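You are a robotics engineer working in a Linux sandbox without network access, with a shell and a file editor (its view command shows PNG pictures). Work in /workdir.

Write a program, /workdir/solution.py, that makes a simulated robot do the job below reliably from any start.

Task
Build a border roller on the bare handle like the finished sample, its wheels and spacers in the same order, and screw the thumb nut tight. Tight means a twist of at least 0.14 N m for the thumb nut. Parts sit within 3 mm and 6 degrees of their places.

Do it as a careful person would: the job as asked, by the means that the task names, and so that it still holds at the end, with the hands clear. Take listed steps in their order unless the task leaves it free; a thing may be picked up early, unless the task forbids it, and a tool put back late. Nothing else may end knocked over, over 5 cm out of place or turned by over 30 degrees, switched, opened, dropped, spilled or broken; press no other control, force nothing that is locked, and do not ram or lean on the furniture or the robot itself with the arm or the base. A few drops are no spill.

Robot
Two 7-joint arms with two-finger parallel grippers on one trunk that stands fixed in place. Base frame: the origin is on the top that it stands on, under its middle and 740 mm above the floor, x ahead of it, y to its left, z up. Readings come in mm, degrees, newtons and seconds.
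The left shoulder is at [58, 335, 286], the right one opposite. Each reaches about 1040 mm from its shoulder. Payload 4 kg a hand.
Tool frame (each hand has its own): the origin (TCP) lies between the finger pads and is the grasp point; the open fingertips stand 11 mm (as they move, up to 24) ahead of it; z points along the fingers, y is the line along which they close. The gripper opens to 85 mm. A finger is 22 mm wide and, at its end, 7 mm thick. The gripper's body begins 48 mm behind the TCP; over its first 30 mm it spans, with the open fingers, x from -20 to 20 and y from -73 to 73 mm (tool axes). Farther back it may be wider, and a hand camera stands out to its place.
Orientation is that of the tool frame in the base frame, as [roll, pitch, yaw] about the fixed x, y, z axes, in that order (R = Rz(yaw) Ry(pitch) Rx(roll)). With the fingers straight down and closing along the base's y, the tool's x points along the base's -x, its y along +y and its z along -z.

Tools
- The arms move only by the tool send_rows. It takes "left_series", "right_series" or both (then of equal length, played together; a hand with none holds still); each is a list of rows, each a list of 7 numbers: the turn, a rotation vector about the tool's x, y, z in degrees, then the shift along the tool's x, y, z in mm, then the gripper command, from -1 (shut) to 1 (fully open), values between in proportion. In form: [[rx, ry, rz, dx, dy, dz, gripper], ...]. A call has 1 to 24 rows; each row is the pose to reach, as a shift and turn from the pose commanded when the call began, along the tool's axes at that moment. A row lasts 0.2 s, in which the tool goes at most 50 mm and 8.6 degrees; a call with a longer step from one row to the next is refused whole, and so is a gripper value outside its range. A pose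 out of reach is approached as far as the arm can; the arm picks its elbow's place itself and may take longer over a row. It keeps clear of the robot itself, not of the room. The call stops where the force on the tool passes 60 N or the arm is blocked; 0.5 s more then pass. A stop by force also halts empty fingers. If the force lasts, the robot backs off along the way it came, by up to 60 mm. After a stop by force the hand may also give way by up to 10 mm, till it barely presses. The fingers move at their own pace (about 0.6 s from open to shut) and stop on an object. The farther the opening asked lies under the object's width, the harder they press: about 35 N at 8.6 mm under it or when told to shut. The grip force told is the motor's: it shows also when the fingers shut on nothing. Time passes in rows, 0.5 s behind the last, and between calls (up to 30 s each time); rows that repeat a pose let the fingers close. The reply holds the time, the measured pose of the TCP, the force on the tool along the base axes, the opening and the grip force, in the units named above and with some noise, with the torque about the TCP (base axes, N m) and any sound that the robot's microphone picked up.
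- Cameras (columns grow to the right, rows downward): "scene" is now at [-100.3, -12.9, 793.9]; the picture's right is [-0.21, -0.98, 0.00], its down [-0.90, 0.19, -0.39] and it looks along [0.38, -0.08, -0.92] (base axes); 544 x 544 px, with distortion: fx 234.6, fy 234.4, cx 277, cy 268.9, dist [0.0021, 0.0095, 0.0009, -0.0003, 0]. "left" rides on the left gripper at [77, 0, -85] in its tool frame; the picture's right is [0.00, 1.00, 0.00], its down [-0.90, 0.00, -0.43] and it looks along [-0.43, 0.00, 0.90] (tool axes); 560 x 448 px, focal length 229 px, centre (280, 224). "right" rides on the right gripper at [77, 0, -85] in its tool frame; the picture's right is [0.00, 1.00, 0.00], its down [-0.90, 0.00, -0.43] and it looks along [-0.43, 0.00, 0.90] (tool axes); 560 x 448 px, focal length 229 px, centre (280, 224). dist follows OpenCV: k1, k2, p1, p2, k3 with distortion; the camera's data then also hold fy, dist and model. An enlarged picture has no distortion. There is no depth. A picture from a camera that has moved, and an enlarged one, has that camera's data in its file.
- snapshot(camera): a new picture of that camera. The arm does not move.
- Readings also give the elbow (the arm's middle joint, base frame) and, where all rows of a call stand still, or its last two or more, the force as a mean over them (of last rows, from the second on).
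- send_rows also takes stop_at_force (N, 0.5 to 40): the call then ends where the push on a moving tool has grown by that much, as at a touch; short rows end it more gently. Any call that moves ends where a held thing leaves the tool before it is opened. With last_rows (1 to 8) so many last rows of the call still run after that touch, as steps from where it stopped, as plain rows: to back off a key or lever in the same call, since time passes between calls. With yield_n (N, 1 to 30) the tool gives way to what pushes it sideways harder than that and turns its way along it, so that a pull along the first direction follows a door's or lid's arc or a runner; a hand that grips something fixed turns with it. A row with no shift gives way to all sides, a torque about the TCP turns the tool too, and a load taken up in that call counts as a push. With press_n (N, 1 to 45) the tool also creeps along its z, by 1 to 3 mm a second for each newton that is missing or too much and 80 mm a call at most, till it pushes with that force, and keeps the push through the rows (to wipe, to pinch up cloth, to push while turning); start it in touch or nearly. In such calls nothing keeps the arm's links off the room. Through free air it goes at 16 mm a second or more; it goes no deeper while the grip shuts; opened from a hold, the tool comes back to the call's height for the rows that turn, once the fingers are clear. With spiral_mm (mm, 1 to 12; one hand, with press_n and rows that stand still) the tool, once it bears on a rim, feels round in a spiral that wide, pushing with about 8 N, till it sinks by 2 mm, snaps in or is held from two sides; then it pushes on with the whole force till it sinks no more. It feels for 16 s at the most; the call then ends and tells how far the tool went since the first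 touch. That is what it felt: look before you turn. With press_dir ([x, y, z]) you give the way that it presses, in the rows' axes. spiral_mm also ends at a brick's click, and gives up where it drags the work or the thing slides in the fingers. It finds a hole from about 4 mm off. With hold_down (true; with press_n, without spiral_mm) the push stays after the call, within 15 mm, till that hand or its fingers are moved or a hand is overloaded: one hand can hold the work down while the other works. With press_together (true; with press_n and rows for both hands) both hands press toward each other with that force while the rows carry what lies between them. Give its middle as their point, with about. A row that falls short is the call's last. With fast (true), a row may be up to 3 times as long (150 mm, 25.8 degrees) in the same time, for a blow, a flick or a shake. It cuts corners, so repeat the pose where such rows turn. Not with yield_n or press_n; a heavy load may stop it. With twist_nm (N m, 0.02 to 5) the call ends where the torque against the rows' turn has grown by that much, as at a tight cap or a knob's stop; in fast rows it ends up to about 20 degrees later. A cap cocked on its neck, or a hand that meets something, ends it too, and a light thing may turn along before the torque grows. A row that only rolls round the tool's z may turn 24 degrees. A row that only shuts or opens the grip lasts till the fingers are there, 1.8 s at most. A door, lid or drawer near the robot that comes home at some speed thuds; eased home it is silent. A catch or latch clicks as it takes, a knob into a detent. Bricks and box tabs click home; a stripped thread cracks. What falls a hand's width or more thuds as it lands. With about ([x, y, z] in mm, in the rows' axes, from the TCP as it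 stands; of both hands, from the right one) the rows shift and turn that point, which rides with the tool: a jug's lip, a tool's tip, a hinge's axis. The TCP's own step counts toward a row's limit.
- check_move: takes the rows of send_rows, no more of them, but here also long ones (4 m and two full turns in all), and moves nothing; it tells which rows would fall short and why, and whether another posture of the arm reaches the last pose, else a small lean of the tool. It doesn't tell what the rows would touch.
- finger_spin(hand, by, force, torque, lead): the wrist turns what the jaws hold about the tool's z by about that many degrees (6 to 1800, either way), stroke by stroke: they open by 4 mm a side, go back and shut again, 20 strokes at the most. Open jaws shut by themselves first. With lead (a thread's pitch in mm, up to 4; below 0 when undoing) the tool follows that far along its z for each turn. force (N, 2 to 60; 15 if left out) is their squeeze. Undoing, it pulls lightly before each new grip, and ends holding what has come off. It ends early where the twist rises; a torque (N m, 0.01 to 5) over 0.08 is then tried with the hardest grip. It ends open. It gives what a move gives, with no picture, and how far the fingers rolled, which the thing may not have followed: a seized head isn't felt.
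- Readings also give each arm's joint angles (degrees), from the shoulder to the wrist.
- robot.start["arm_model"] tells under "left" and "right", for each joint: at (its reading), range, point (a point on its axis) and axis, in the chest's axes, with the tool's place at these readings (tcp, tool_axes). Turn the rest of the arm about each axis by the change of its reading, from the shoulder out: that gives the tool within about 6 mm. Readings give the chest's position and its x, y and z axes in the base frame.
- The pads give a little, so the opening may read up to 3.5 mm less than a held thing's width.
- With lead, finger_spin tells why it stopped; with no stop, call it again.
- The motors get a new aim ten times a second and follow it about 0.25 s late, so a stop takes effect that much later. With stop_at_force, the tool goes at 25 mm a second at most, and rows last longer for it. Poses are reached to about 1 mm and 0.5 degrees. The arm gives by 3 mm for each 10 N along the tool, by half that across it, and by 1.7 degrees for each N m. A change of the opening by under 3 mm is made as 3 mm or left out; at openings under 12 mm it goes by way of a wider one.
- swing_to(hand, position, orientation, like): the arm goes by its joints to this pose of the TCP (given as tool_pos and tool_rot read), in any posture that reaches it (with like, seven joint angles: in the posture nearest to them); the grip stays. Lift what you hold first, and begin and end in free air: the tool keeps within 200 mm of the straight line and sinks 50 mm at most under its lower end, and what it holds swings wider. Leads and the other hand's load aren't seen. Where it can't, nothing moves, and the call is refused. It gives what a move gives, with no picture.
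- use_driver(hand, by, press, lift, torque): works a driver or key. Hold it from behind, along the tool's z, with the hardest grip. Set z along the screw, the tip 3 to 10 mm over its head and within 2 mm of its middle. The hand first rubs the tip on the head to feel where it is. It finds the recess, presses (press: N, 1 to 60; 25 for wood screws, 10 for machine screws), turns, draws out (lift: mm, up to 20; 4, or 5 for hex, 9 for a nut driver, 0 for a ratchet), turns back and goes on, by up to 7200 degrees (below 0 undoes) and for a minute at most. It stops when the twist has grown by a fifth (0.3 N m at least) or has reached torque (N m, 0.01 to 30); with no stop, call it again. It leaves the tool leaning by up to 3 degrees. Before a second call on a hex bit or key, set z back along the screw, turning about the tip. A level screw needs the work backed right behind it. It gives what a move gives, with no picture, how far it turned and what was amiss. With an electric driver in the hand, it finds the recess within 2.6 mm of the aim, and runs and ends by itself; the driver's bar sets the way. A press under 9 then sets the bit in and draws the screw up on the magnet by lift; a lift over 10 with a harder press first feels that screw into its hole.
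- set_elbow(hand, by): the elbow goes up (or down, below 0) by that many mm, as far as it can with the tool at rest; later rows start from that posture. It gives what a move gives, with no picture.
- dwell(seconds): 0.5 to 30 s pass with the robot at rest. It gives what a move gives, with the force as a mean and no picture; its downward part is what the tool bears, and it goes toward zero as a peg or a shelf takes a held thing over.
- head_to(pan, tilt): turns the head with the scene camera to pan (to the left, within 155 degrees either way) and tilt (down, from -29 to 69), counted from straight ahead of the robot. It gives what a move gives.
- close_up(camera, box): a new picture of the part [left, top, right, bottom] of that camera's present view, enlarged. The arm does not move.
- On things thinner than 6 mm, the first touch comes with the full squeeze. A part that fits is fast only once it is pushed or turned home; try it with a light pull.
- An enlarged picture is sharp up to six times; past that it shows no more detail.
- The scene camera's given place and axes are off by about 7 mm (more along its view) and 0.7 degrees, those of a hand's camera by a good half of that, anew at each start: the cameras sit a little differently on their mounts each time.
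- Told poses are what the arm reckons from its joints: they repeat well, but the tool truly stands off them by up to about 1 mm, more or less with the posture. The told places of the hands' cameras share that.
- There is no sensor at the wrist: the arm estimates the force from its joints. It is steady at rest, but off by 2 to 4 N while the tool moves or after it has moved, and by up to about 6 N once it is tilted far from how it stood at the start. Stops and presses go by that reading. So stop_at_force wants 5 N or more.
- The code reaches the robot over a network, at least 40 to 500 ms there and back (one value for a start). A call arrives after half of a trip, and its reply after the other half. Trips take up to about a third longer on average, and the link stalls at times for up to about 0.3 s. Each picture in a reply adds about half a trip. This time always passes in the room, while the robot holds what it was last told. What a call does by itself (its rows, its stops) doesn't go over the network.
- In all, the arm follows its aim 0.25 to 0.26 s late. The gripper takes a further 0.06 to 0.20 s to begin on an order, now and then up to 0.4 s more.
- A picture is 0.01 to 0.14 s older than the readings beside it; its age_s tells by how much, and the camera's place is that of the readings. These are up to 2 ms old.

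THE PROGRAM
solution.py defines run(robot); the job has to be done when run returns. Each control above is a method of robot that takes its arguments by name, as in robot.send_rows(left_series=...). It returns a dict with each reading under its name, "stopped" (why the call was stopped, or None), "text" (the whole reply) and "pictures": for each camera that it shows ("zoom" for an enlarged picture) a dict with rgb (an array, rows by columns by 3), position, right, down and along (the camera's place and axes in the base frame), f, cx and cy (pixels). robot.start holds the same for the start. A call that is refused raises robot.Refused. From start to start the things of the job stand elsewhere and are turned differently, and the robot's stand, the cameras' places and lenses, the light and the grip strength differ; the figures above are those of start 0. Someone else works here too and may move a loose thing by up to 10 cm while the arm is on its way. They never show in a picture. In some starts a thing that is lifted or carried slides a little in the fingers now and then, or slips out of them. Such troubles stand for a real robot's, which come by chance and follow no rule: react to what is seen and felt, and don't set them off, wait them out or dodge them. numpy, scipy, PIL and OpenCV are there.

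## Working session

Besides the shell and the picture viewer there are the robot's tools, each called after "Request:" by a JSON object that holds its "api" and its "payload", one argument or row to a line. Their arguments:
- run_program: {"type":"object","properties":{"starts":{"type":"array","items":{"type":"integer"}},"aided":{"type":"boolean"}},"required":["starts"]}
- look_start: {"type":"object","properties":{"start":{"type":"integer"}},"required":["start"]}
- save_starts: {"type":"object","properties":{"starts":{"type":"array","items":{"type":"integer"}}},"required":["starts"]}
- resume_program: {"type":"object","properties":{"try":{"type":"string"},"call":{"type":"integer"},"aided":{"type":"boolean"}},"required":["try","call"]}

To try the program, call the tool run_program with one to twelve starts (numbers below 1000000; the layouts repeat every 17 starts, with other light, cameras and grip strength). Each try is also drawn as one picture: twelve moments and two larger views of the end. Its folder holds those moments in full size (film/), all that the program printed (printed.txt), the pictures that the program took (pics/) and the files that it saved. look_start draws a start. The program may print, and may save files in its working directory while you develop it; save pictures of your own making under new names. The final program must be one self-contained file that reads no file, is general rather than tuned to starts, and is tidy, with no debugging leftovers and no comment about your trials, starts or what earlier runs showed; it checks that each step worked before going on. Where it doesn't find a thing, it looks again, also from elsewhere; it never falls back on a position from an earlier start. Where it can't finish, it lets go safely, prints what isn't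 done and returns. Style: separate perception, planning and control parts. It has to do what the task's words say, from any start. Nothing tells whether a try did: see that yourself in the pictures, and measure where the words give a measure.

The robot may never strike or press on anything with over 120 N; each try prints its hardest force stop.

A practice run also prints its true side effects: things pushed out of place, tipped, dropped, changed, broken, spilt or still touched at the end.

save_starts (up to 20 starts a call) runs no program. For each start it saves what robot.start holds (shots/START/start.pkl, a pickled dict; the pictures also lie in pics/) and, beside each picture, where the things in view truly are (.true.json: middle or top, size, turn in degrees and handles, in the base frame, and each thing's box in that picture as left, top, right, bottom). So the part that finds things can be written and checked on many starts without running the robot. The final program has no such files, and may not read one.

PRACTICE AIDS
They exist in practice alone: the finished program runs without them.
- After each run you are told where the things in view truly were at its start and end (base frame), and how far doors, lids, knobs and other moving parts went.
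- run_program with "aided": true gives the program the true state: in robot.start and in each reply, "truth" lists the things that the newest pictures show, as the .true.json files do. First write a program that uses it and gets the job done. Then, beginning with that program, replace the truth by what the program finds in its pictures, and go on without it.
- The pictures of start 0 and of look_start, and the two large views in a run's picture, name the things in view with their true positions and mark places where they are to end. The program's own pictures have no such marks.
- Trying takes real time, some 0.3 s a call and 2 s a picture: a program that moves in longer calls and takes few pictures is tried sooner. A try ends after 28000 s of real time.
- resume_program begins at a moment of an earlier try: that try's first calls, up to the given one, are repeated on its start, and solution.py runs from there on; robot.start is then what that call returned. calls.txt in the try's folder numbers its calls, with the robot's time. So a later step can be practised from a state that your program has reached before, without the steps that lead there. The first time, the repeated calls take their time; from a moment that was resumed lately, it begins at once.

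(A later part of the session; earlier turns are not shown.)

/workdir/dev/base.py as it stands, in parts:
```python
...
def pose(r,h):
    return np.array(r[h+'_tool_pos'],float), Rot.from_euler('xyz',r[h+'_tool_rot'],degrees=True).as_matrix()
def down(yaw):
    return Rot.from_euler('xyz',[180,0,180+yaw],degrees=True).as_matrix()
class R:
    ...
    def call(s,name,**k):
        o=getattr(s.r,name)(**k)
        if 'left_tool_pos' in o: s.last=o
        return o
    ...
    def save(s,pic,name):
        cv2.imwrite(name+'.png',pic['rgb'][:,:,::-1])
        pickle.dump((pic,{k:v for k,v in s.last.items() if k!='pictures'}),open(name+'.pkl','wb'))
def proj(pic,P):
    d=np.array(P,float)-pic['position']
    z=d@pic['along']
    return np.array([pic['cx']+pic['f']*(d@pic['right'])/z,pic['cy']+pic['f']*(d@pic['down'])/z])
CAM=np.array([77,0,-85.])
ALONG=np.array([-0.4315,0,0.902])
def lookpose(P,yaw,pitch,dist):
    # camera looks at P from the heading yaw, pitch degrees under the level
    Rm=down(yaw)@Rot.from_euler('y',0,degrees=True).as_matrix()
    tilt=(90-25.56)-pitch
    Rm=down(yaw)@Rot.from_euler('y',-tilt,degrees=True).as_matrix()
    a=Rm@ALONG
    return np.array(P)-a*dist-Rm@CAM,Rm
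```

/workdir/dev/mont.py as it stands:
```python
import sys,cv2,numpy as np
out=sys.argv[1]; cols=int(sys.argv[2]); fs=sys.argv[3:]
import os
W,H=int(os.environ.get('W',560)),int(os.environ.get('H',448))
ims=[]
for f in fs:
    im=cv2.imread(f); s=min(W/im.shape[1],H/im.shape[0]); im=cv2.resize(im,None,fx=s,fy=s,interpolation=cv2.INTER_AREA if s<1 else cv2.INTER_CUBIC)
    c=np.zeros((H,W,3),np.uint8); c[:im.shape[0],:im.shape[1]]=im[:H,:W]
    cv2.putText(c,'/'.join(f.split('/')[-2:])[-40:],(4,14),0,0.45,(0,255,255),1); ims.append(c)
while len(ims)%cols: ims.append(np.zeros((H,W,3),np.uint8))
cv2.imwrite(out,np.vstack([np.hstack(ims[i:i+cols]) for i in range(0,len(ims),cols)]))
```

View /workdir/dev/m.png

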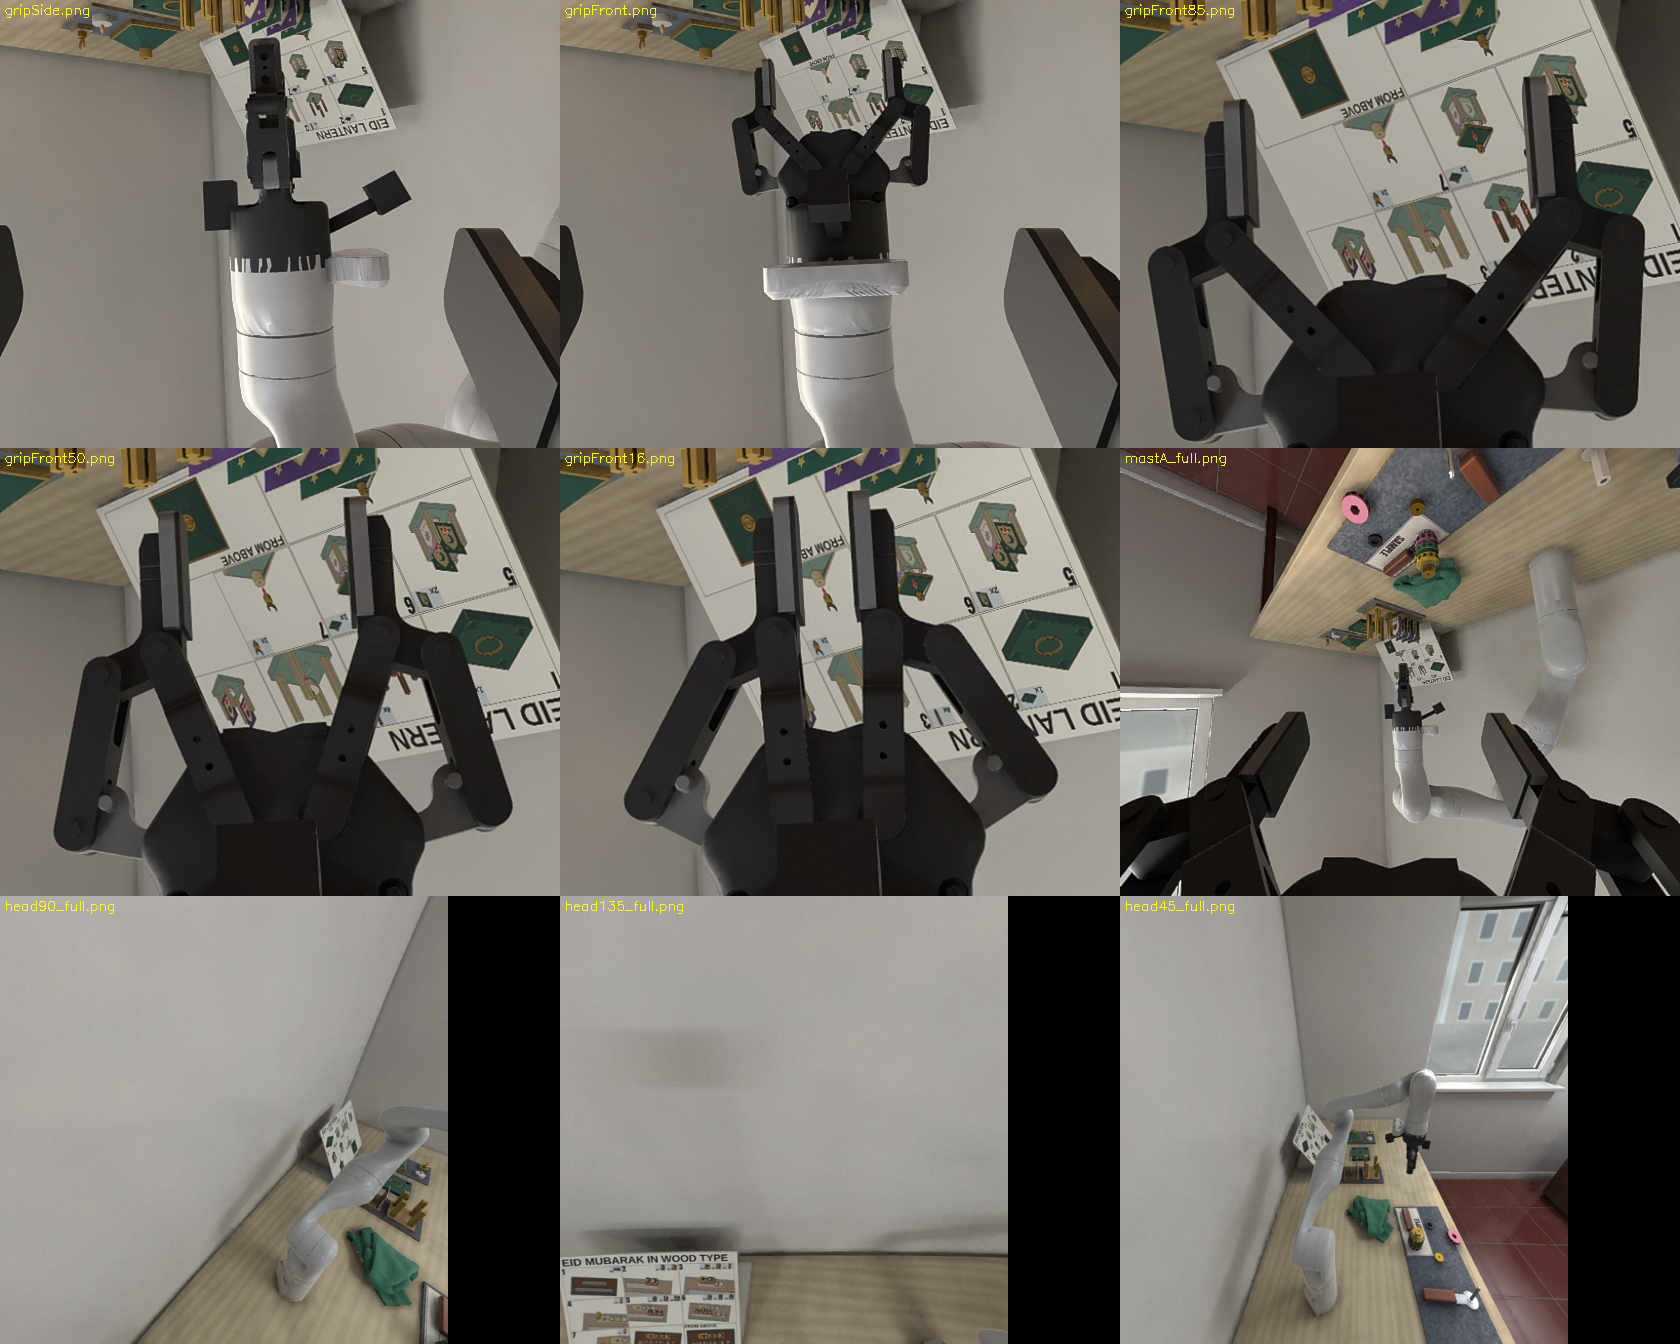

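```bash
cd /workdir; cat > dev/geo.py <<'E'
import numpy as np,pickle,cv2
def load(f): return pickle.load(open(f,'rb'))
def ray(pic,u,v):
    d=pic['along']+pic['right']*(u-pic['cx'])/pic['f']+pic['down']*(v-pic['cy'])/pic.get('fy',pic['f'])
    return d/np.linalg.norm(d)
def onplane(pic,u,v,n,c):
    d=ray(pic,u,v); n=np.array(n,float); t=(c-pic['position']@n)/(d@n); return pic['position']+t*d
E
python3 - <<'E'
import sys; sys.path.insert(0,'dev')
from geo import *
s=544/448
pic,_=load('runs/003_start0/head135_full.pkl')
for u,v in [(200,355),(440,360)]:
    P=onplane(pic,u*s,v*s,[0,0,1],0); print(P,(P[1]-P[0])/2**.5)
pic,_=load('runs/003_start0/head45_full.pkl')
for u,v in [(120,440),(160,300),(345,440),(300,290)]:
    P=onplane(pic,u*s,v*s,[0,0,1],0); print(P,(P[1]-P[0])/2**.5)
pic,st=load('runs/003_start0/gripSide.pkl')
T=np.array(st['left_tool_pos'])
for nm,u,v in [('tip',264,38),('camtip',400,171),('cam',411,196),('cam',378,214),('back',204,181),('back',205,230),('bodyL',231,210),('bodyR',328,203),('vis',389,255),('vis',388,285),('wr',238,335),('wr',333,330)]:
    P=onplane(pic,u,v,[0,1,0],150); print(nm,np.round(P-T))
for w,pts in [(85,[(1235-1120,100),(1535-1120,77),(1150-1120,262),(1643-1120,230),(1215-1120,122),(1205-1120,135),(1340-1120,285)]),(50,[(170,512-448),(355,497-448),(55,830-448),(512,805-448),(85,680-448),(142,545-448)]),(16,[(783-560,497-448),(858-560,491-448),(625-560,800-448),(1057-560,775-448),(757-560,525-448),(700-560,655-448)])]:
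    pic,st=load(f'runs/003_start0/gripFront{w}.pkl'); T=np.array(st['left_tool_pos'])
    print(w,[np.round(onplane(pic,u,v,[0,1,0],140)-T,1) for u,v in pts])
# arm models
for s in [0,1,5]:
    st=load(f'shots/{s}/start.pkl')
    for h in ['left','right']: print(st['arm_model'][h]['point'][:2], st['arm_model'][h]['at'])
E
```

```text
[-459.45319498  153.33603713    0.        ] 433.30742145975245
[ 1.64694631e+02  7.56053536e+02 -1.13686838e-13] 418.1538922952916
[-196.44652409  416.81729638    0.        ] 433.6430061122749
[1.26163729e+02 7.82833760e+02 1.13686838e-13] 464.3358317324116
[275.30937891 -54.00549238   0.        ] -232.86077863677465
[ 6.95621908e+02  3.04602512e+02 -1.13686838e-13] -276.4924666298702
tip [  4.  -0. -29.]
camtip [-91.  -0.  84.]
cam [-98.  -0. 103.]
cam [-72.  -0. 115.]
back [58. -0. 82.]
back [ 59.  -0. 119.]
bodyL [ 38.  -0. 105.]
bodyR [-36.  -0. 104.]
vis [-78.  -0. 145.]
vis [-75.  -0. 166.]
wr [ 38.  -0. 197.]
wr [-32.  -0. 197.]
85 [array([ 48.7,  -9.8, -12.4]), array([-44.8,  -9.8, -11.6]), array([77.9, -9.8, 37. ]), array([-73. ,  -9.8,  38.5]), array([55.4, -9.8, -5.8]), array([58.8, -9.8, -1.9]), array([19.2, -9.8, 48.5])]
50 [array([ 30.8,  -9.6, -22.3]), array([-27. ,  -9.6, -22. ]), array([71.6, -9.6, 74.9]), array([-66.3,  -9.6,  76.5]), array([60.2, -9.6, 29. ]), array([ 40.2,  -9.6, -12.5])]
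16 [array([ 13.9,  -9.7, -25.6]), array([ -9.6,  -9.7, -25.4]), array([68.2, -9.7, 66. ]), array([-62.7,  -9.7,  67.4]), array([ 22.6,  -9.7, -17.3]), array([42.7, -9.7, 22.6])]
[[60.0, 330.0, -128.3], [58.0, 335.0, 0.0]] [-21.35, 32.14, -57.12, 87.29, 27.44, 75.59, 141.31]
[[60.0, -330.0, -128.3], [59.6, -335.4, 0.0]] [-4.28, 17.41, -40.18, 82.04, 11.25, 84.56, 144.37]
[[60.0, 330.0, -128.3], [57.9, 335.0, 0.0]] [-22.85, 7.66, -43.36, 92.7, 5.23, 81.72, 158.96]
[[60.0, -330.0, -128.3], [60.8, -335.3, 0.0]] [9.06, 19.88, -28.32, 79.97, 9.38, 82.55, 142.77]
[[60.0, 330.0, -128.3], [58.7, 335.2, 0.0]] [-13.74, 26.24, -39.86, 89.42, 17.48, 70.71, 150.92]
[[60.0, -330.0, -128.3], [57.6, -334.8, 0.0]] [-25.99, 34.46, -66.24, 86.11, 31.77, 80.01, 138.05]
```

```bash
cd /workdir; cat > dev/kin.py <<'E'
class Arm:
    def __init__(self, start, hand):
        m = start['arm_model'][hand]
        C = np.array(start['chest axes'], float); o = np.array(start['chest position'], float)
        self.rest = np.radians(m['at']); self.limits = np.radians(m['range'])
        self.points = np.array(m['point']) @ C + o
        ax = np.array(m['axis']) @ C
        self.axes = ax / np.linalg.norm(ax, axis=1, keepdims=True)
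        self.tcp = np.array(m['tcp']) @ C + o
        self.tool = Rot.from_matrix((np.array(m['tool_axes']) @ C).T).as_matrix()
        K = np.zeros((7,3,3))
        for j,a in enumerate(self.axes): K[j]=[[0,-a[2],a[1]],[a[2],0,-a[0]],[-a[1],a[0],0]]
        self.K=K; self.K2=K@K
    def forward(self, q):
        q = np.atleast_2d(q); n = len(q)
        R = np.broadcast_to(np.eye(3), (n, 3, 3)); t = np.zeros((n, 3))
        P = np.empty((n, 7, 3)); A = np.empty((n, 7, 3))
        d = q - self.rest
        for j in range(7):
            P[:, j] = R @ self.points[j] + t; A[:, j] = R @ self.axes[j]
            S = np.eye(3) + np.sin(d[:, j])[:, None, None] * self.K[j] + (1 - np.cos(d[:, j]))[:, None, None] * self.K2[j]
            R = R @ S
            t = P[:, j] - R @ self.points[j]
        return P, A, R @ self.tcp + t, R @ self.tool
    def solve(self, p, Rt, q3):
        n = len(q3); p=np.broadcast_to(p,(n,3)); Rt=np.broadcast_to(Rt,(n,3,3))
        w = p - Rt[:, :, 2] * 310
        sh=self.points[1]
        az = np.arctan2(w[:, 1] - sh[1], w[:, 0] - sh[0])
        az0 = np.arctan2(*(self.points[5]-sh)[1::-1])
        q = np.tile(self.rest,(n,1))
        q[:, 0] += (az-az0)*self.axes[0,2]
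        for it in range(40):
            q[:,2] += np.clip(q3-q[:,2],-0.15,0.15)
            P, A, tcp, R = self.forward(q)
            e = np.hstack([(p - tcp) / 300, Rot.from_matrix(Rt @ R.transpose(0, 2, 1)).as_rotvec()])
            J = np.concatenate([np.cross(A, tcp[:, None] - P) / 300, A], axis=2).transpose(0, 2, 1)
            J[:, :, 2] = 0
            dq = (J.transpose(0, 2, 1) @ np.linalg.solve(J @ J.transpose(0, 2, 1) + 1e-3 * np.eye(6), e[..., None]))[..., 0]
            q += dq*np.minimum(1,0.4/(np.abs(dq).max(1,keepdims=True)+1e-9))
        q = (q + np.pi) % (2 * np.pi) - np.pi
        margin = np.degrees(np.minimum(q - self.limits[:, 0], self.limits[:, 1] - q))
        ok = np.linalg.norm(e,axis=1) < 0.01
        return q, ok, margin, P
E
cat > dev/t1.py <<'E'
import sys; sys.path.insert(0,'dev')
exec(open('dev/base.py').read()); exec(open('dev/kin.py').read())
from geo import load
st=load('shots/0/start.pkl')
np.set_printoptions(precision=0,suppress=True,linewidth=200)
for h,q,tp in [('left',[29.9, 51.6, -55.9, 90.6, 26.9, 72.9, 119.6],[212.5,-50.7,125.7]),('right',[-43.8, 58.2, -118.7, 84.6, 56.7, 117.3, 167.8],[451,-351.1,350.8])]:
    a=Arm(st,h); print(a.forward(np.radians(q))[2]-tp)
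for h in ['left','right']:
    a=Arm(st,h)
    for p in [(33,-186,25),(67,-149,25),(95,-207,25),(141,-227,25),(97,-10,25),(640,220,25),(330,30,100),(200,140,25)]:
        q3=np.radians([-60,-30,0,30,60])
        q,ok,m,P=a.solve(np.array(p,float),down(0),q3)
        print(h,p)
        for i in range(len(q3)):
            if ok[i]: print('   ',np.degrees(q[i]),m[i,:6].min().round(),P[i,3])
E
python3 dev/t1.py
```

```text
[[-0.  0. -0.]]
[[-0.  0.  0.]]
left (33, -186, 25)
    [ 62.  65. -60.  90.  61.  63.  42.] 54.0 [245.   1. 472.]
    [ 75.  52. -30.  91.  33.  47.  61.] 54.0 [149.  13. 548.]
    [93. 47.  0. 91. -0. 41. 87.] 54.0 [ 50.  21. 571.]
    [111.  50.  30.  92. -32.  46. 113.] 53.0 [-49.  24. 554.]
    [125.  61.  60.  93. -59.  63. 132.] 50.0 [-148.   23.  484.]
left (67, -149, 25)
    [ 56.  62. -60.  98.  62.  60.  41.] 47.0 [275.  30. 488.]
    [ 70.  49. -30.  99.  34.  42.  62.] 46.0 [172.  36. 566.]
    [ 89.  44.   0. 100.  -0.  36.  91.] 45.0 [ 70.  37. 588.]
    [108.  47.  30. 100. -33.  42. 120.] 45.0 [-30.  34. 571.]
    [124.  58.  60. 101. -60.  59. 140.] 44.0 [-134.   25.  502.]
left (95, -207, 25)
    [ 57.  66. -60.  85.  61.  65.  51.] 52.0 [277.  15. 462.]
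    [ 69.  54. -30.  86.  32.  49.  70.] 59.0 [185.  16. 537.]
    [86. 49.  0. 87. -0. 44. 94.] 58.0 [ 87.  12. 560.]
    [103.  52.  30.  87. -31.  49. 118.] 58.0 [-11.   4. 542.]
    [117.  63.  60.  88. -58.  65. 136.] 52.0 [-105.   -9.  474.]
left (141, -227, 25)
    [ 54.  68. -60.  79.  60.  67.  59.] 50.0 [295.  22. 450.]
    [ 66.  56. -30.  80.  32.  53.  76.] 64.0 [208.  16. 523.]
    [82. 52.  0. 81. -0. 48. 98.] 64.0 [114.   4. 546.]
    [ 98.  54.  30.  81. -31.  52. 121.] 64.0 [ 19. -11. 529.]
    [111.  65.  60.  82. -58.  67. 138.] 50.0 [-69. -30. 461.]
left (97, -10, 25)
    [ 44.  53. -60. 125.  70.  48.  29.] 20.0 [306. 103. 541.]
    [ 62.  39. -30. 125.  45.  26.  52.] 20.0 [189. 101. 614.]
    [ 84.  35.   0. 126.  -0.  19.  96.] 19.0 [ 92.  92. 632.]
    [105.  37.  30. 127. -44.  26. 140.] 18.0 [ -2.  80. 619.]
    [124.  49.  60. 128. -66.  46. 162.] 17.0 [-112.   60.  559.]
left (640, 220, 25)
    [-15.  70. -60.  72.  60.  70. 134.] 47.0 [438. 438. 436.]
    [ -4.  59. -30.  73.  31.  56. 149.] 61.0 [417. 361. 506.]
    [ 11.  55.   0.  73.  -0.  52. 169.] 65.0 [398. 272. 529.]
    [  26.   57.   30.   74.  -30.   56. -170.] 61.0 [383. 182. 511.]
    [  38.   67.   60.   75.  -58.   70. -155.] 47.0 [373.  99. 447.]
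left (330, 30, 100)
    [ 10.  45. -60. 110.  49.  55.  86.] 35.0 [351. 289. 587.]
    [ 27.  33. -30. 111.  24.  42. 109.] 34.0 [265. 234. 640.]
    [ 48.  29.   0. 112.  -0.  39. 132.] 33.0 [202. 182. 653.]
    [ 69.  31.  30. 112. -23.  42. 154.] 33.0 [144. 126. 644.]
    [ 87.  41.  60. 113. -45.  53. 176.] 32.0 [ 81.  52. 601.]
left (200, 140, 25)
    [ 13.  49. -60. 144.  83.  41.  38.] 1.0 [367. 270. 568.]
    [ 31.  35. -30. 145.  76.  17.  49.] 0.0 [267. 213. 633.]
    [ 53.  31.   0. 145.   0.   4. 127.] -0.0 [192. 162. 648.]
    [ 76.  33.  30. 146. 106. -16.  23.] -1.0 [123. 108. 638.]
    [ 94.  43.  60. 147. 101. -37.  34.] -2.0 [ 46.  38. 589.]
right (33, -186, 25)
    [ 66.  50. -60. 161. 103.  43. -41.] -16.0 [198. -42. 560.]
    [ 81.  38. -30. 161. 129.  23. -57.] -16.0 [105. -80. 622.]
    [100.  33.   0. 162.  -0. -16.  80.] -17.0 [  25. -101.  637.]
    [119.  35.  30. 163.  50. -22.  38.] -18.0 [ -53. -112.  628.]
    [134.  43.  60. 164.  78. -37.  22.] -19.0 [-139. -115.  588.]
right (67, -149, 25)
    [ 49.  48. -60. 154.  94.  40. -13.] -9.0 [ 270. -101.  569.]
    [ 66.  35. -30. 155. 109.  18. -21.] -10.0 [ 162. -114.  632.]
    [ 87.  31.   0. 155.  -0.  -6.  93.] -10.0 [  75. -114.  647.]
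    [108.  33.  30. 156.  71. -17.  27.] -11.0 [  -7. -108.  637.]
    [126.  42.  60. 157.  88. -36.  18.] -12.0 [-102.  -93.  594.]
right (95, -207, 25)
    [ 44.  52. -60. 165. 108.  46. -26.] -20.0 [ 303. -108.  548.]
    [ 57.  41. -30. 166. 138.  29. -42.] -21.0 [ 214. -107.  608.]
    [ 74.  37.   0. 166.  -0. -23. 106.] -21.0 [136. -91. 624.]
    [ 90.  38.  30. 167.  42. -28.  76.] -22.0 [ 66. -67. 615.]
    [103.  45.  60. 168.  72. -40.  60.] -23.0 [ -1. -34. 579.]
right (141, -227, 25)
    [ 21.  52. -60. 164. 107.  45.  -1.] -19.0 [ 369. -223.  551.]
    [ 34.  40. -30. 165. 136.  28. -18.] -20.0 [ 285. -186.  611.]
    [ 51.  36.   0. 166.  -0. -22. 129.] -21.0 [ 219. -141.  627.]
    [ 68.  38.  30. 166.  43. -27.  97.] -21.0 [162. -92. 618.]
    [ 82.  45.  60. 167.  73. -40.  80.] -22.0 [110. -34. 581.]
right (97, -10, 25)
    [ 43.  52. -60. 128.  71.  46.  26.] 17.0 [ 306. -110.  547.]
    [ 61.  38. -30. 129.  48.  24.  49.] 16.0 [ 189. -107.  619.]
    [ 83.  34.   0. 130.  -0.  16.  97.] 15.0 [ 93. -99. 636.]
    [105.  36.  30. 131. -47.  24. 144.] 14.0 [  0. -86. 624.]
    [124.  48.  60. 131. -68.  44. 166.] 14.0 [-109.  -65.  566.]
right (640, 220, 25)
right (330, 30, 100)
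    [ 18.  50. -60. 101.  50.  60.  84.] 44.0 [ 365. -242.  563.]
    [ 33.  38. -30. 102.  25.  47. 105.] 43.0 [ 276. -196.  621.]
    [ 53.  34.   0. 103.  -0.  44. 127.] 42.0 [ 204. -148.  637.]
    [ 73.  36.  30. 104. -24.  47. 149.] 41.0 [138. -94. 626.]
    [ 90.  46.  60. 104. -46.  59. 169.] 41.0 [ 69. -25. 576.]
right (200, 140, 25)
    [ 41.  63. -60.  96.  62.  61.  58.] 49.0 [348. -94. 483.]
    [ 55.  50. -30.  96.  34.  43.  79.] 49.0 [248. -73. 561.]
    [ 73.  45.   0.  97.  -0.  38. 107.] 48.0 [151. -46. 583.]
    [ 92.  48.  30.  98. -33.  43. 134.] 47.0 [ 55. -16. 566.]
    [107.  59.  60.  99. -59.  60. 154.] 46.0 [-41.  20. 497.]
```

```bash
cd /workdir; cat >> dev/base.py <<'E'
def best_q(arm,p,Rm,pref=-45):
    q3=np.radians([-75,-60,-45,-30,-15,0,15,30,45,60])
    q,ok,m,P=arm.solve(np.array(p,float),Rm,q3)
    c=np.where(ok&(m.min(1)>3)&((P[:,3,1]-P[:,3,0])/1.414<330),np.abs(np.degrees(q3)-pref),1e9)
    i=np.argmin(c)
    return None if c[i]>1e8 else np.degrees(q[i])
def swing(r,h,p,Rm,pref=-45):
    arm=Arm(r.r.start,h)
    q=best_q(arm,p,Rm,pref)
    if q is None: print('no ik',h,np.round(p)); return False
    try:
        o=r.call('swing_to',hand=h,position=[float(x) for x in p],orientation=[float(x) for x in Rot.from_matrix(Rm).as_euler('xyz',degrees=True)],like=[float(x) for x in q])
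    except r.r.Refused as e:
        print('refused',e); return False
    p1,R1=pose(o,h)
    print('swing',h,np.round(p,1),'err',np.round(p1-p,1),np.round(Rot.from_matrix(Rm.T@R1).as_rotvec(degrees=True),1),np.round(q),o[h+'_joint angles'],o['time_s'],o['stopped'])
    return True
def zoom(r,h,P,half,name):
    p,Rm=pose(r.last,h)
    pic=dict(position=p+Rm@CAM,right=Rm[:,1],along=Rm@ALONG,down=np.cross(Rm@ALONG,Rm[:,1]),f=r.r.start['pictures'][h]['f'],cx=280,cy=224)
    u=proj(pic,P); z=(np.array(P)-pic['position'])@pic['along']; w=max(37,half*pic['f']/z)
    box=[int(max(0,u[0]-w*1.25)),int(max(0,u[1]-w)),int(min(560,u[0]+w*1.25)),int(min(448,u[1]+w))]
    o=r.call('close_up',camera=h,box=box)
    r.save(o['pictures']['zoom'],name)
E
cat dev/base.py dev/kin.py > solution.py; cat >> solution.py <<'E'
def run(robot):
    r=R(robot)
    o=robot.check_move(left_series=[[0,0,0,0,0,0,1],[0,0,-90,0,0,0,1],[0,0,-90,-600,0,0,1]]); print({k:v for k,v in o.items() if k!='truth'})
    o=robot.check_move(left_series=[[0,0,90,0,0,0,1],[0,0,90,0,0,100,1]]); print(o['text'])
    o=robot.check_move(left_series=[[0,0,0,457-60,-293,100,1]]); print(o['text'])
    for i,(yaw,pitch,dist) in enumerate([(130,15,480),(180,20,480)]):
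        p,Rm=lookpose([0,0,150],yaw,pitch,dist)
        if swing(r,'right',p,Rm): zoom(r,'right',[0,0,200],260,'mast%d'%i)
    swing(r,'right',[400,-400,300],down(-45))
    T={}
    for t in robot.start['truth']: T.setdefault(t['name'],t)
    for nm,key,half in [('spacer','black spacer',30),('collar','end collar',30),('green','green pattern wheel',36),('core','roller core',45),('nut','thumb nut',30),('handle','roller handle',70)]:
        P=np.array(T[key]['centre'])
        if nm=='handle':
            y=np.radians(T[key]['yaw']); P=P-64*np.array([np.cos(y),np.sin(y),0])
        for i,(yaw,pitch,dist) in enumerate([(-30,64,0),(60,64,0),(150,64,0),(240,64,0),(240,40,0)]):
            dist=215 if nm not in('handle','core') else 225
            p,Rm=lookpose(P,yaw,pitch,dist)
            p[2]=max(p[2],165 if nm in('handle','core','nut') else 120)
            if swing(r,'left',p,Rm):
                zoom(r,'left',P,half,nm+str(i))
                if nm=='handle':
                    zoom(r,'left',[P[0],P[1],90],20,'tip'+str(i))
                    zoom(r,'left',[*T[key]['centre'][:2],20],100,'whole'+str(i))
E
```

```text
(no output)
```

Request:
{"api": "run_program", "payload": {
  "starts": [2],
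  "aided": true
}}

```text
start 2: the program ran to its end; ended at 210 s after 78 calls; force stops 0; side effects: none; picture: runs/004_start2/film.png
truly, at the start (base frame, mm): roller handle middle [342.0, 123.0, 54.0], turned 45.0 degrees; roller core middle [264.0, 2.0, 40.0], turned -10.0 degrees; pink pattern wheel middle [502.0, 113.0, 15.0], turned 45.0 degrees; black spacer middle [292.0, -111.0, 13.0], turned -5.0 degrees; green pattern wheel middle [130.0, -131.0, 15.0], turned -29.0 degrees; black spacer middle [634.0, 221.0, 13.0], turned -139.0 degrees; yellow pattern wheel middle [388.0, -40.0, 15.0], turned 129.0 degrees; end collar middle [176.0, -199.0, 13.0], turned -53.0 degrees; thumb nut middle [465.0, 64.0, 15.0], turned 155.0 degrees; sample roller middle [486.0, 267.0, 56.0], turned 45.0 degrees; green t-shirt middle [416.0, 422.0, 23.0], its own corners (two of the hem, then the upper outer ends) [[493.0, 373.0, 2.0], [485.0, 464.0, 15.0], [439.0, 523.0, 11.0], [369.0, 325.0, 1.0]], the middle of its top edge [364.0, 521.0, 14.0], 24% lying open; lantern post middle [613.0, 542.0, 65.0], turned 45.0 degrees; roller parts board middle [371.0, 67.0, 4.0], turned 45.0 degrees; lantern post middle [574.0, 581.0, 65.0], turned 45.0 degrees; lantern post middle [653.0, 582.0, 65.0], turned 45.0 degrees; lantern post middle [614.0, 621.0, 65.0], turned 45.0 degrees
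truly, at the end (base frame, mm): roller handle middle [342.0, 123.0, 54.0], turned 45.0 degrees; roller core middle [264.0, 2.0, 40.0], turned -10.0 degrees; pink pattern wheel middle [502.0, 113.0, 15.0], turned 45.0 degrees; black spacer middle [292.0, -111.0, 13.0], turned -5.0 degrees; green pattern wheel middle [130.0, -131.0, 15.0], turned -29.0 degrees; black spacer middle [634.0, 221.0, 13.0], turned -139.0 degrees; yellow pattern wheel middle [388.0, -40.0, 15.0], turned 129.0 degrees; end collar middle [176.0, -199.0, 13.0], turned -53.0 degrees; thumb nut middle [465.0, 64.0, 15.0], turned 155.0 degrees; roller parts board middle [371.0, 67.0, 4.0], turned 45.0 degrees; sample roller middle [486.0, 267.0, 56.0], turned 45.0 degrees; green t-shirt middle [416.0, 422.0, 23.0], its own corners (two of the hem, then the upper outer ends) [[493.0, 373.0, 2.0], [485.0, 464.0, 15.0], [439.0, 523.0, 11.0], [369.0, 325.0, 1.0]], the middle of its top edge [364.0, 521.0, 14.0], 24% lying open
2.9, -45.4, 122.1, 8.9, 19.1, -133.5] 110.6 None
swing left [245.8  12.5 165. ] err [-0.7 -0.3  0.4] [-0.2 -0.1 -0.2] [ 26.  25. -45. 113.  23.  51. 127.] [25.3, 25.7, -46.9, 112.5, 24.5, 51.7, 124.9] 124.6 None
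swing left [253.5 -16.2 165. ] err [ 0.1  0.3 -0.1] [-0.  -0.1 -0.1] [ 29.  29. -45. 107.  25.  55.  34.] [30.2, 28.6, -43.5, 106.9, 24.5, 54.4, 35.0] 130.2 None
swing left [282.2  -8.5 165. ] err [ 0.  -0.1  0.1] [-0.2  0.   0. ] [ 25.  30. -45. 105.  25.  55. -51.] [26.4, 29.5, -42.9, 105.4, 23.8, 54.8, -49.7] 135.4 None
swing left [274.5  20.2 165. ] err [ 0.  -0.3  0. ] [-0.2  0.   0.2] [  22.   26.  -45.  111.   23.   52. -138.] [23.1, 25.8, -43.3, 111.0, 22.2, 51.5, -137.3] 140.8 None
swing left [297.5  60.1 165. ] err [-0.  -0.   0.2] [-0.2  0.   0. ] [ -6.  26. -45. 119. -10.  40. -88.] [-7.4, 26.0, -46.5, 119.4, -9.1, 39.7, -88.8] 144.4 None
swing left [450.6  72.3 165. ] err [-0.2 -0.3  0.1] [-0.1 -0.2 -0.2] [  5.  37. -45.  94.  30.  61. 151.] [5.2, 37.3, -45.4, 94.1, 30.0, 60.7, 150.2] 157.3 None
swing left [456.7  49.6 165. ] err [0.1 0.4 0. ] [-0.2  0.1 -0.1] [  9.  40. -45.  90.  31.  64.  59.] [8.3, 40.0, -45.5, 89.6, 31.0, 63.9, 58.7] 162.9 None
swing left [479.4  55.7 165. ] err [-0.3 -0.4  0. ] [-0.2 -0.1  0.2] [  7.  42. -45.  86.  31.  66. -28.] [7.6, 41.6, -44.4, 86.0, 30.4, 65.5, -27.5] 168.3 None
swing left [473.3  78.4 165. ] err [-0.  -0.7 -0.1] [-0.2  0.1  0.1] [   4.   39.  -45.   90.   30.   63. -116.] [6.4, 38.0, -40.7, 90.4, 26.8, 61.5, -113.9] 173.6 None
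swing left [494.7 115.5 165. ] err [ 0.1 -0.6 -0.2] [ 0.  -0.1 -0.2] [-14.  45. -45.  87.   6.  62. -86.] [-12.4, 43.9, -42.1, 86.7, 3.9, 61.7, -83.8] 176.1 None
swing left [278.6  88.2 171.8] err [-0.4  0.1  0.1] [-0.2  0.2  0. ] [ 12.  19. -45. 119.  18.  49. 143.] [10.7, 19.1, -46.6, 118.8, 18.7, 49.2, 141.8] 188.5 None
swing left [286.2  59.6 171.8] err [-0.   0.  -0.1] [-0.1 -0.1 -0. ] [ 16.  23. -45. 114.  21.  52.  48.] [16.3, 22.5, -44.3, 114.0, 20.4, 51.7, 48.5] 194.6 None
swing left [314.9  67.2 171.8] err [-0.3  0.2  0. ] [-0.2 -0.2  0.2] [ 12.  25. -45. 112.  21.  53. -38.] [11.5, 24.8, -45.6, 111.5, 21.5, 53.1, -37.6] 200.3 None
swing left [307.2  95.9 171.8] err [ 0.3  0.4 -0.1] [ 0.1 -0.1  0.1] [   8.   21.  -45.  116.   19.   50. -123.] [6.5, 21.3, -46.5, 116.3, 19.3, 50.3, -123.5] 205.9 None
swing left [330.3 135.8 165. ] err [0.  0.5 0.1] [ 0.2 -0.1 -0.3] [-20.  26. -45. 119.  -8.  46. -76.] [-19.4, 25.9, -44.1, 118.5, -9.1, 46.2, -76.0] 209.7 None
```

```bash
cd /workdir/runs/004_start2; head -8 printed.txt | cut -c1-700; W=420 H=336 python3 ../../dev/mont.py ../../dev/m.png 4 mast0.png mast1.png collar0.png collar4.png core0.png core4.png handle0.png handle4.png tip0.png tip4.png whole1.png whole4.png spacer1.png spacer4.png green1.png nut4.png
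```

```text
{'stopped': None, 'text': 'left hand would fall short: row 3 (row 3: joint 4 at its end (1 is at the shoulder); short by 324.0 mm and 0.0 degrees; no clear posture reaches the last pose from here)', 'left hand would fall short': 'row 3 (row 3: joint 4 at its end (1 is at the shoulder); short by 324.0 mm and 0.0 degrees; no clear posture reaches the last pose from here)', 'pictures': {}}
left hand would fall short: row 1, 2 (row 1: joint 6, 7 at its end (1 is at the shoulder); short by 1.0 mm and 20.0 degrees; another posture of the arm reaches the last pose)
left hand would fall short: row 1 (row 1: the arm would meet the robot's body; short by 14.0 mm and 0.0 degrees; no clear posture reaches the last pose from here; it does with the tool turned by [-11.0, 11.0, 0.0] degrees about the base axes)
swing right [ 224.3 -267.3  277.4] err [-0.3  0.3 -0.4] [ 0.2  0.1 -0. ] [-56.  21. -45. 117. -16.  87. -36.] [-53.1, 19.4, -40.8, 117.5, -17.3, 87.5, -33.6] 10.1 None
swing right [336.5  -0.  307.3] err [-0.1  0.7  0.2] [-0.2 -0.1 -0.2] [ 15.  50. -45.  58.  -3. 110. -57.] [15.5, 50.0, -45.5, 57.9, -3.0, 110.0, -57.3] 14.1 None
swing right [ 400 -400  300] err [ 0.  -0.1 -0.1] [ 0.1  0.1 -0.1] [-50.  10. -45. 100.   8.  73. 138.] [-50.9, 10.5, -46.1, 99.8, 8.0, 73.2, 138.1] 24.9 None
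swing left [ 277.6 -102.7  121.8] err [-0.4  0.2 -0.1] [-0.3 -0.1 -0. ] [ 36.  43. -45.  94.  35.  58. 117.] [36.4, 43.6, -45.4, 93.5, 36.0, 58.2, 116.4] 29.2 None
swing left [ 283.7 -125.4  121.8] err [-0.2 -0.1  0.3] [-0.2  0.   0.3] [ 39.  46. -45.  88.  36.  61.  27.] [38.7, 46.0, -44.5, 87.8, 35.3, 61.4, 28.2] 34.7 None
```

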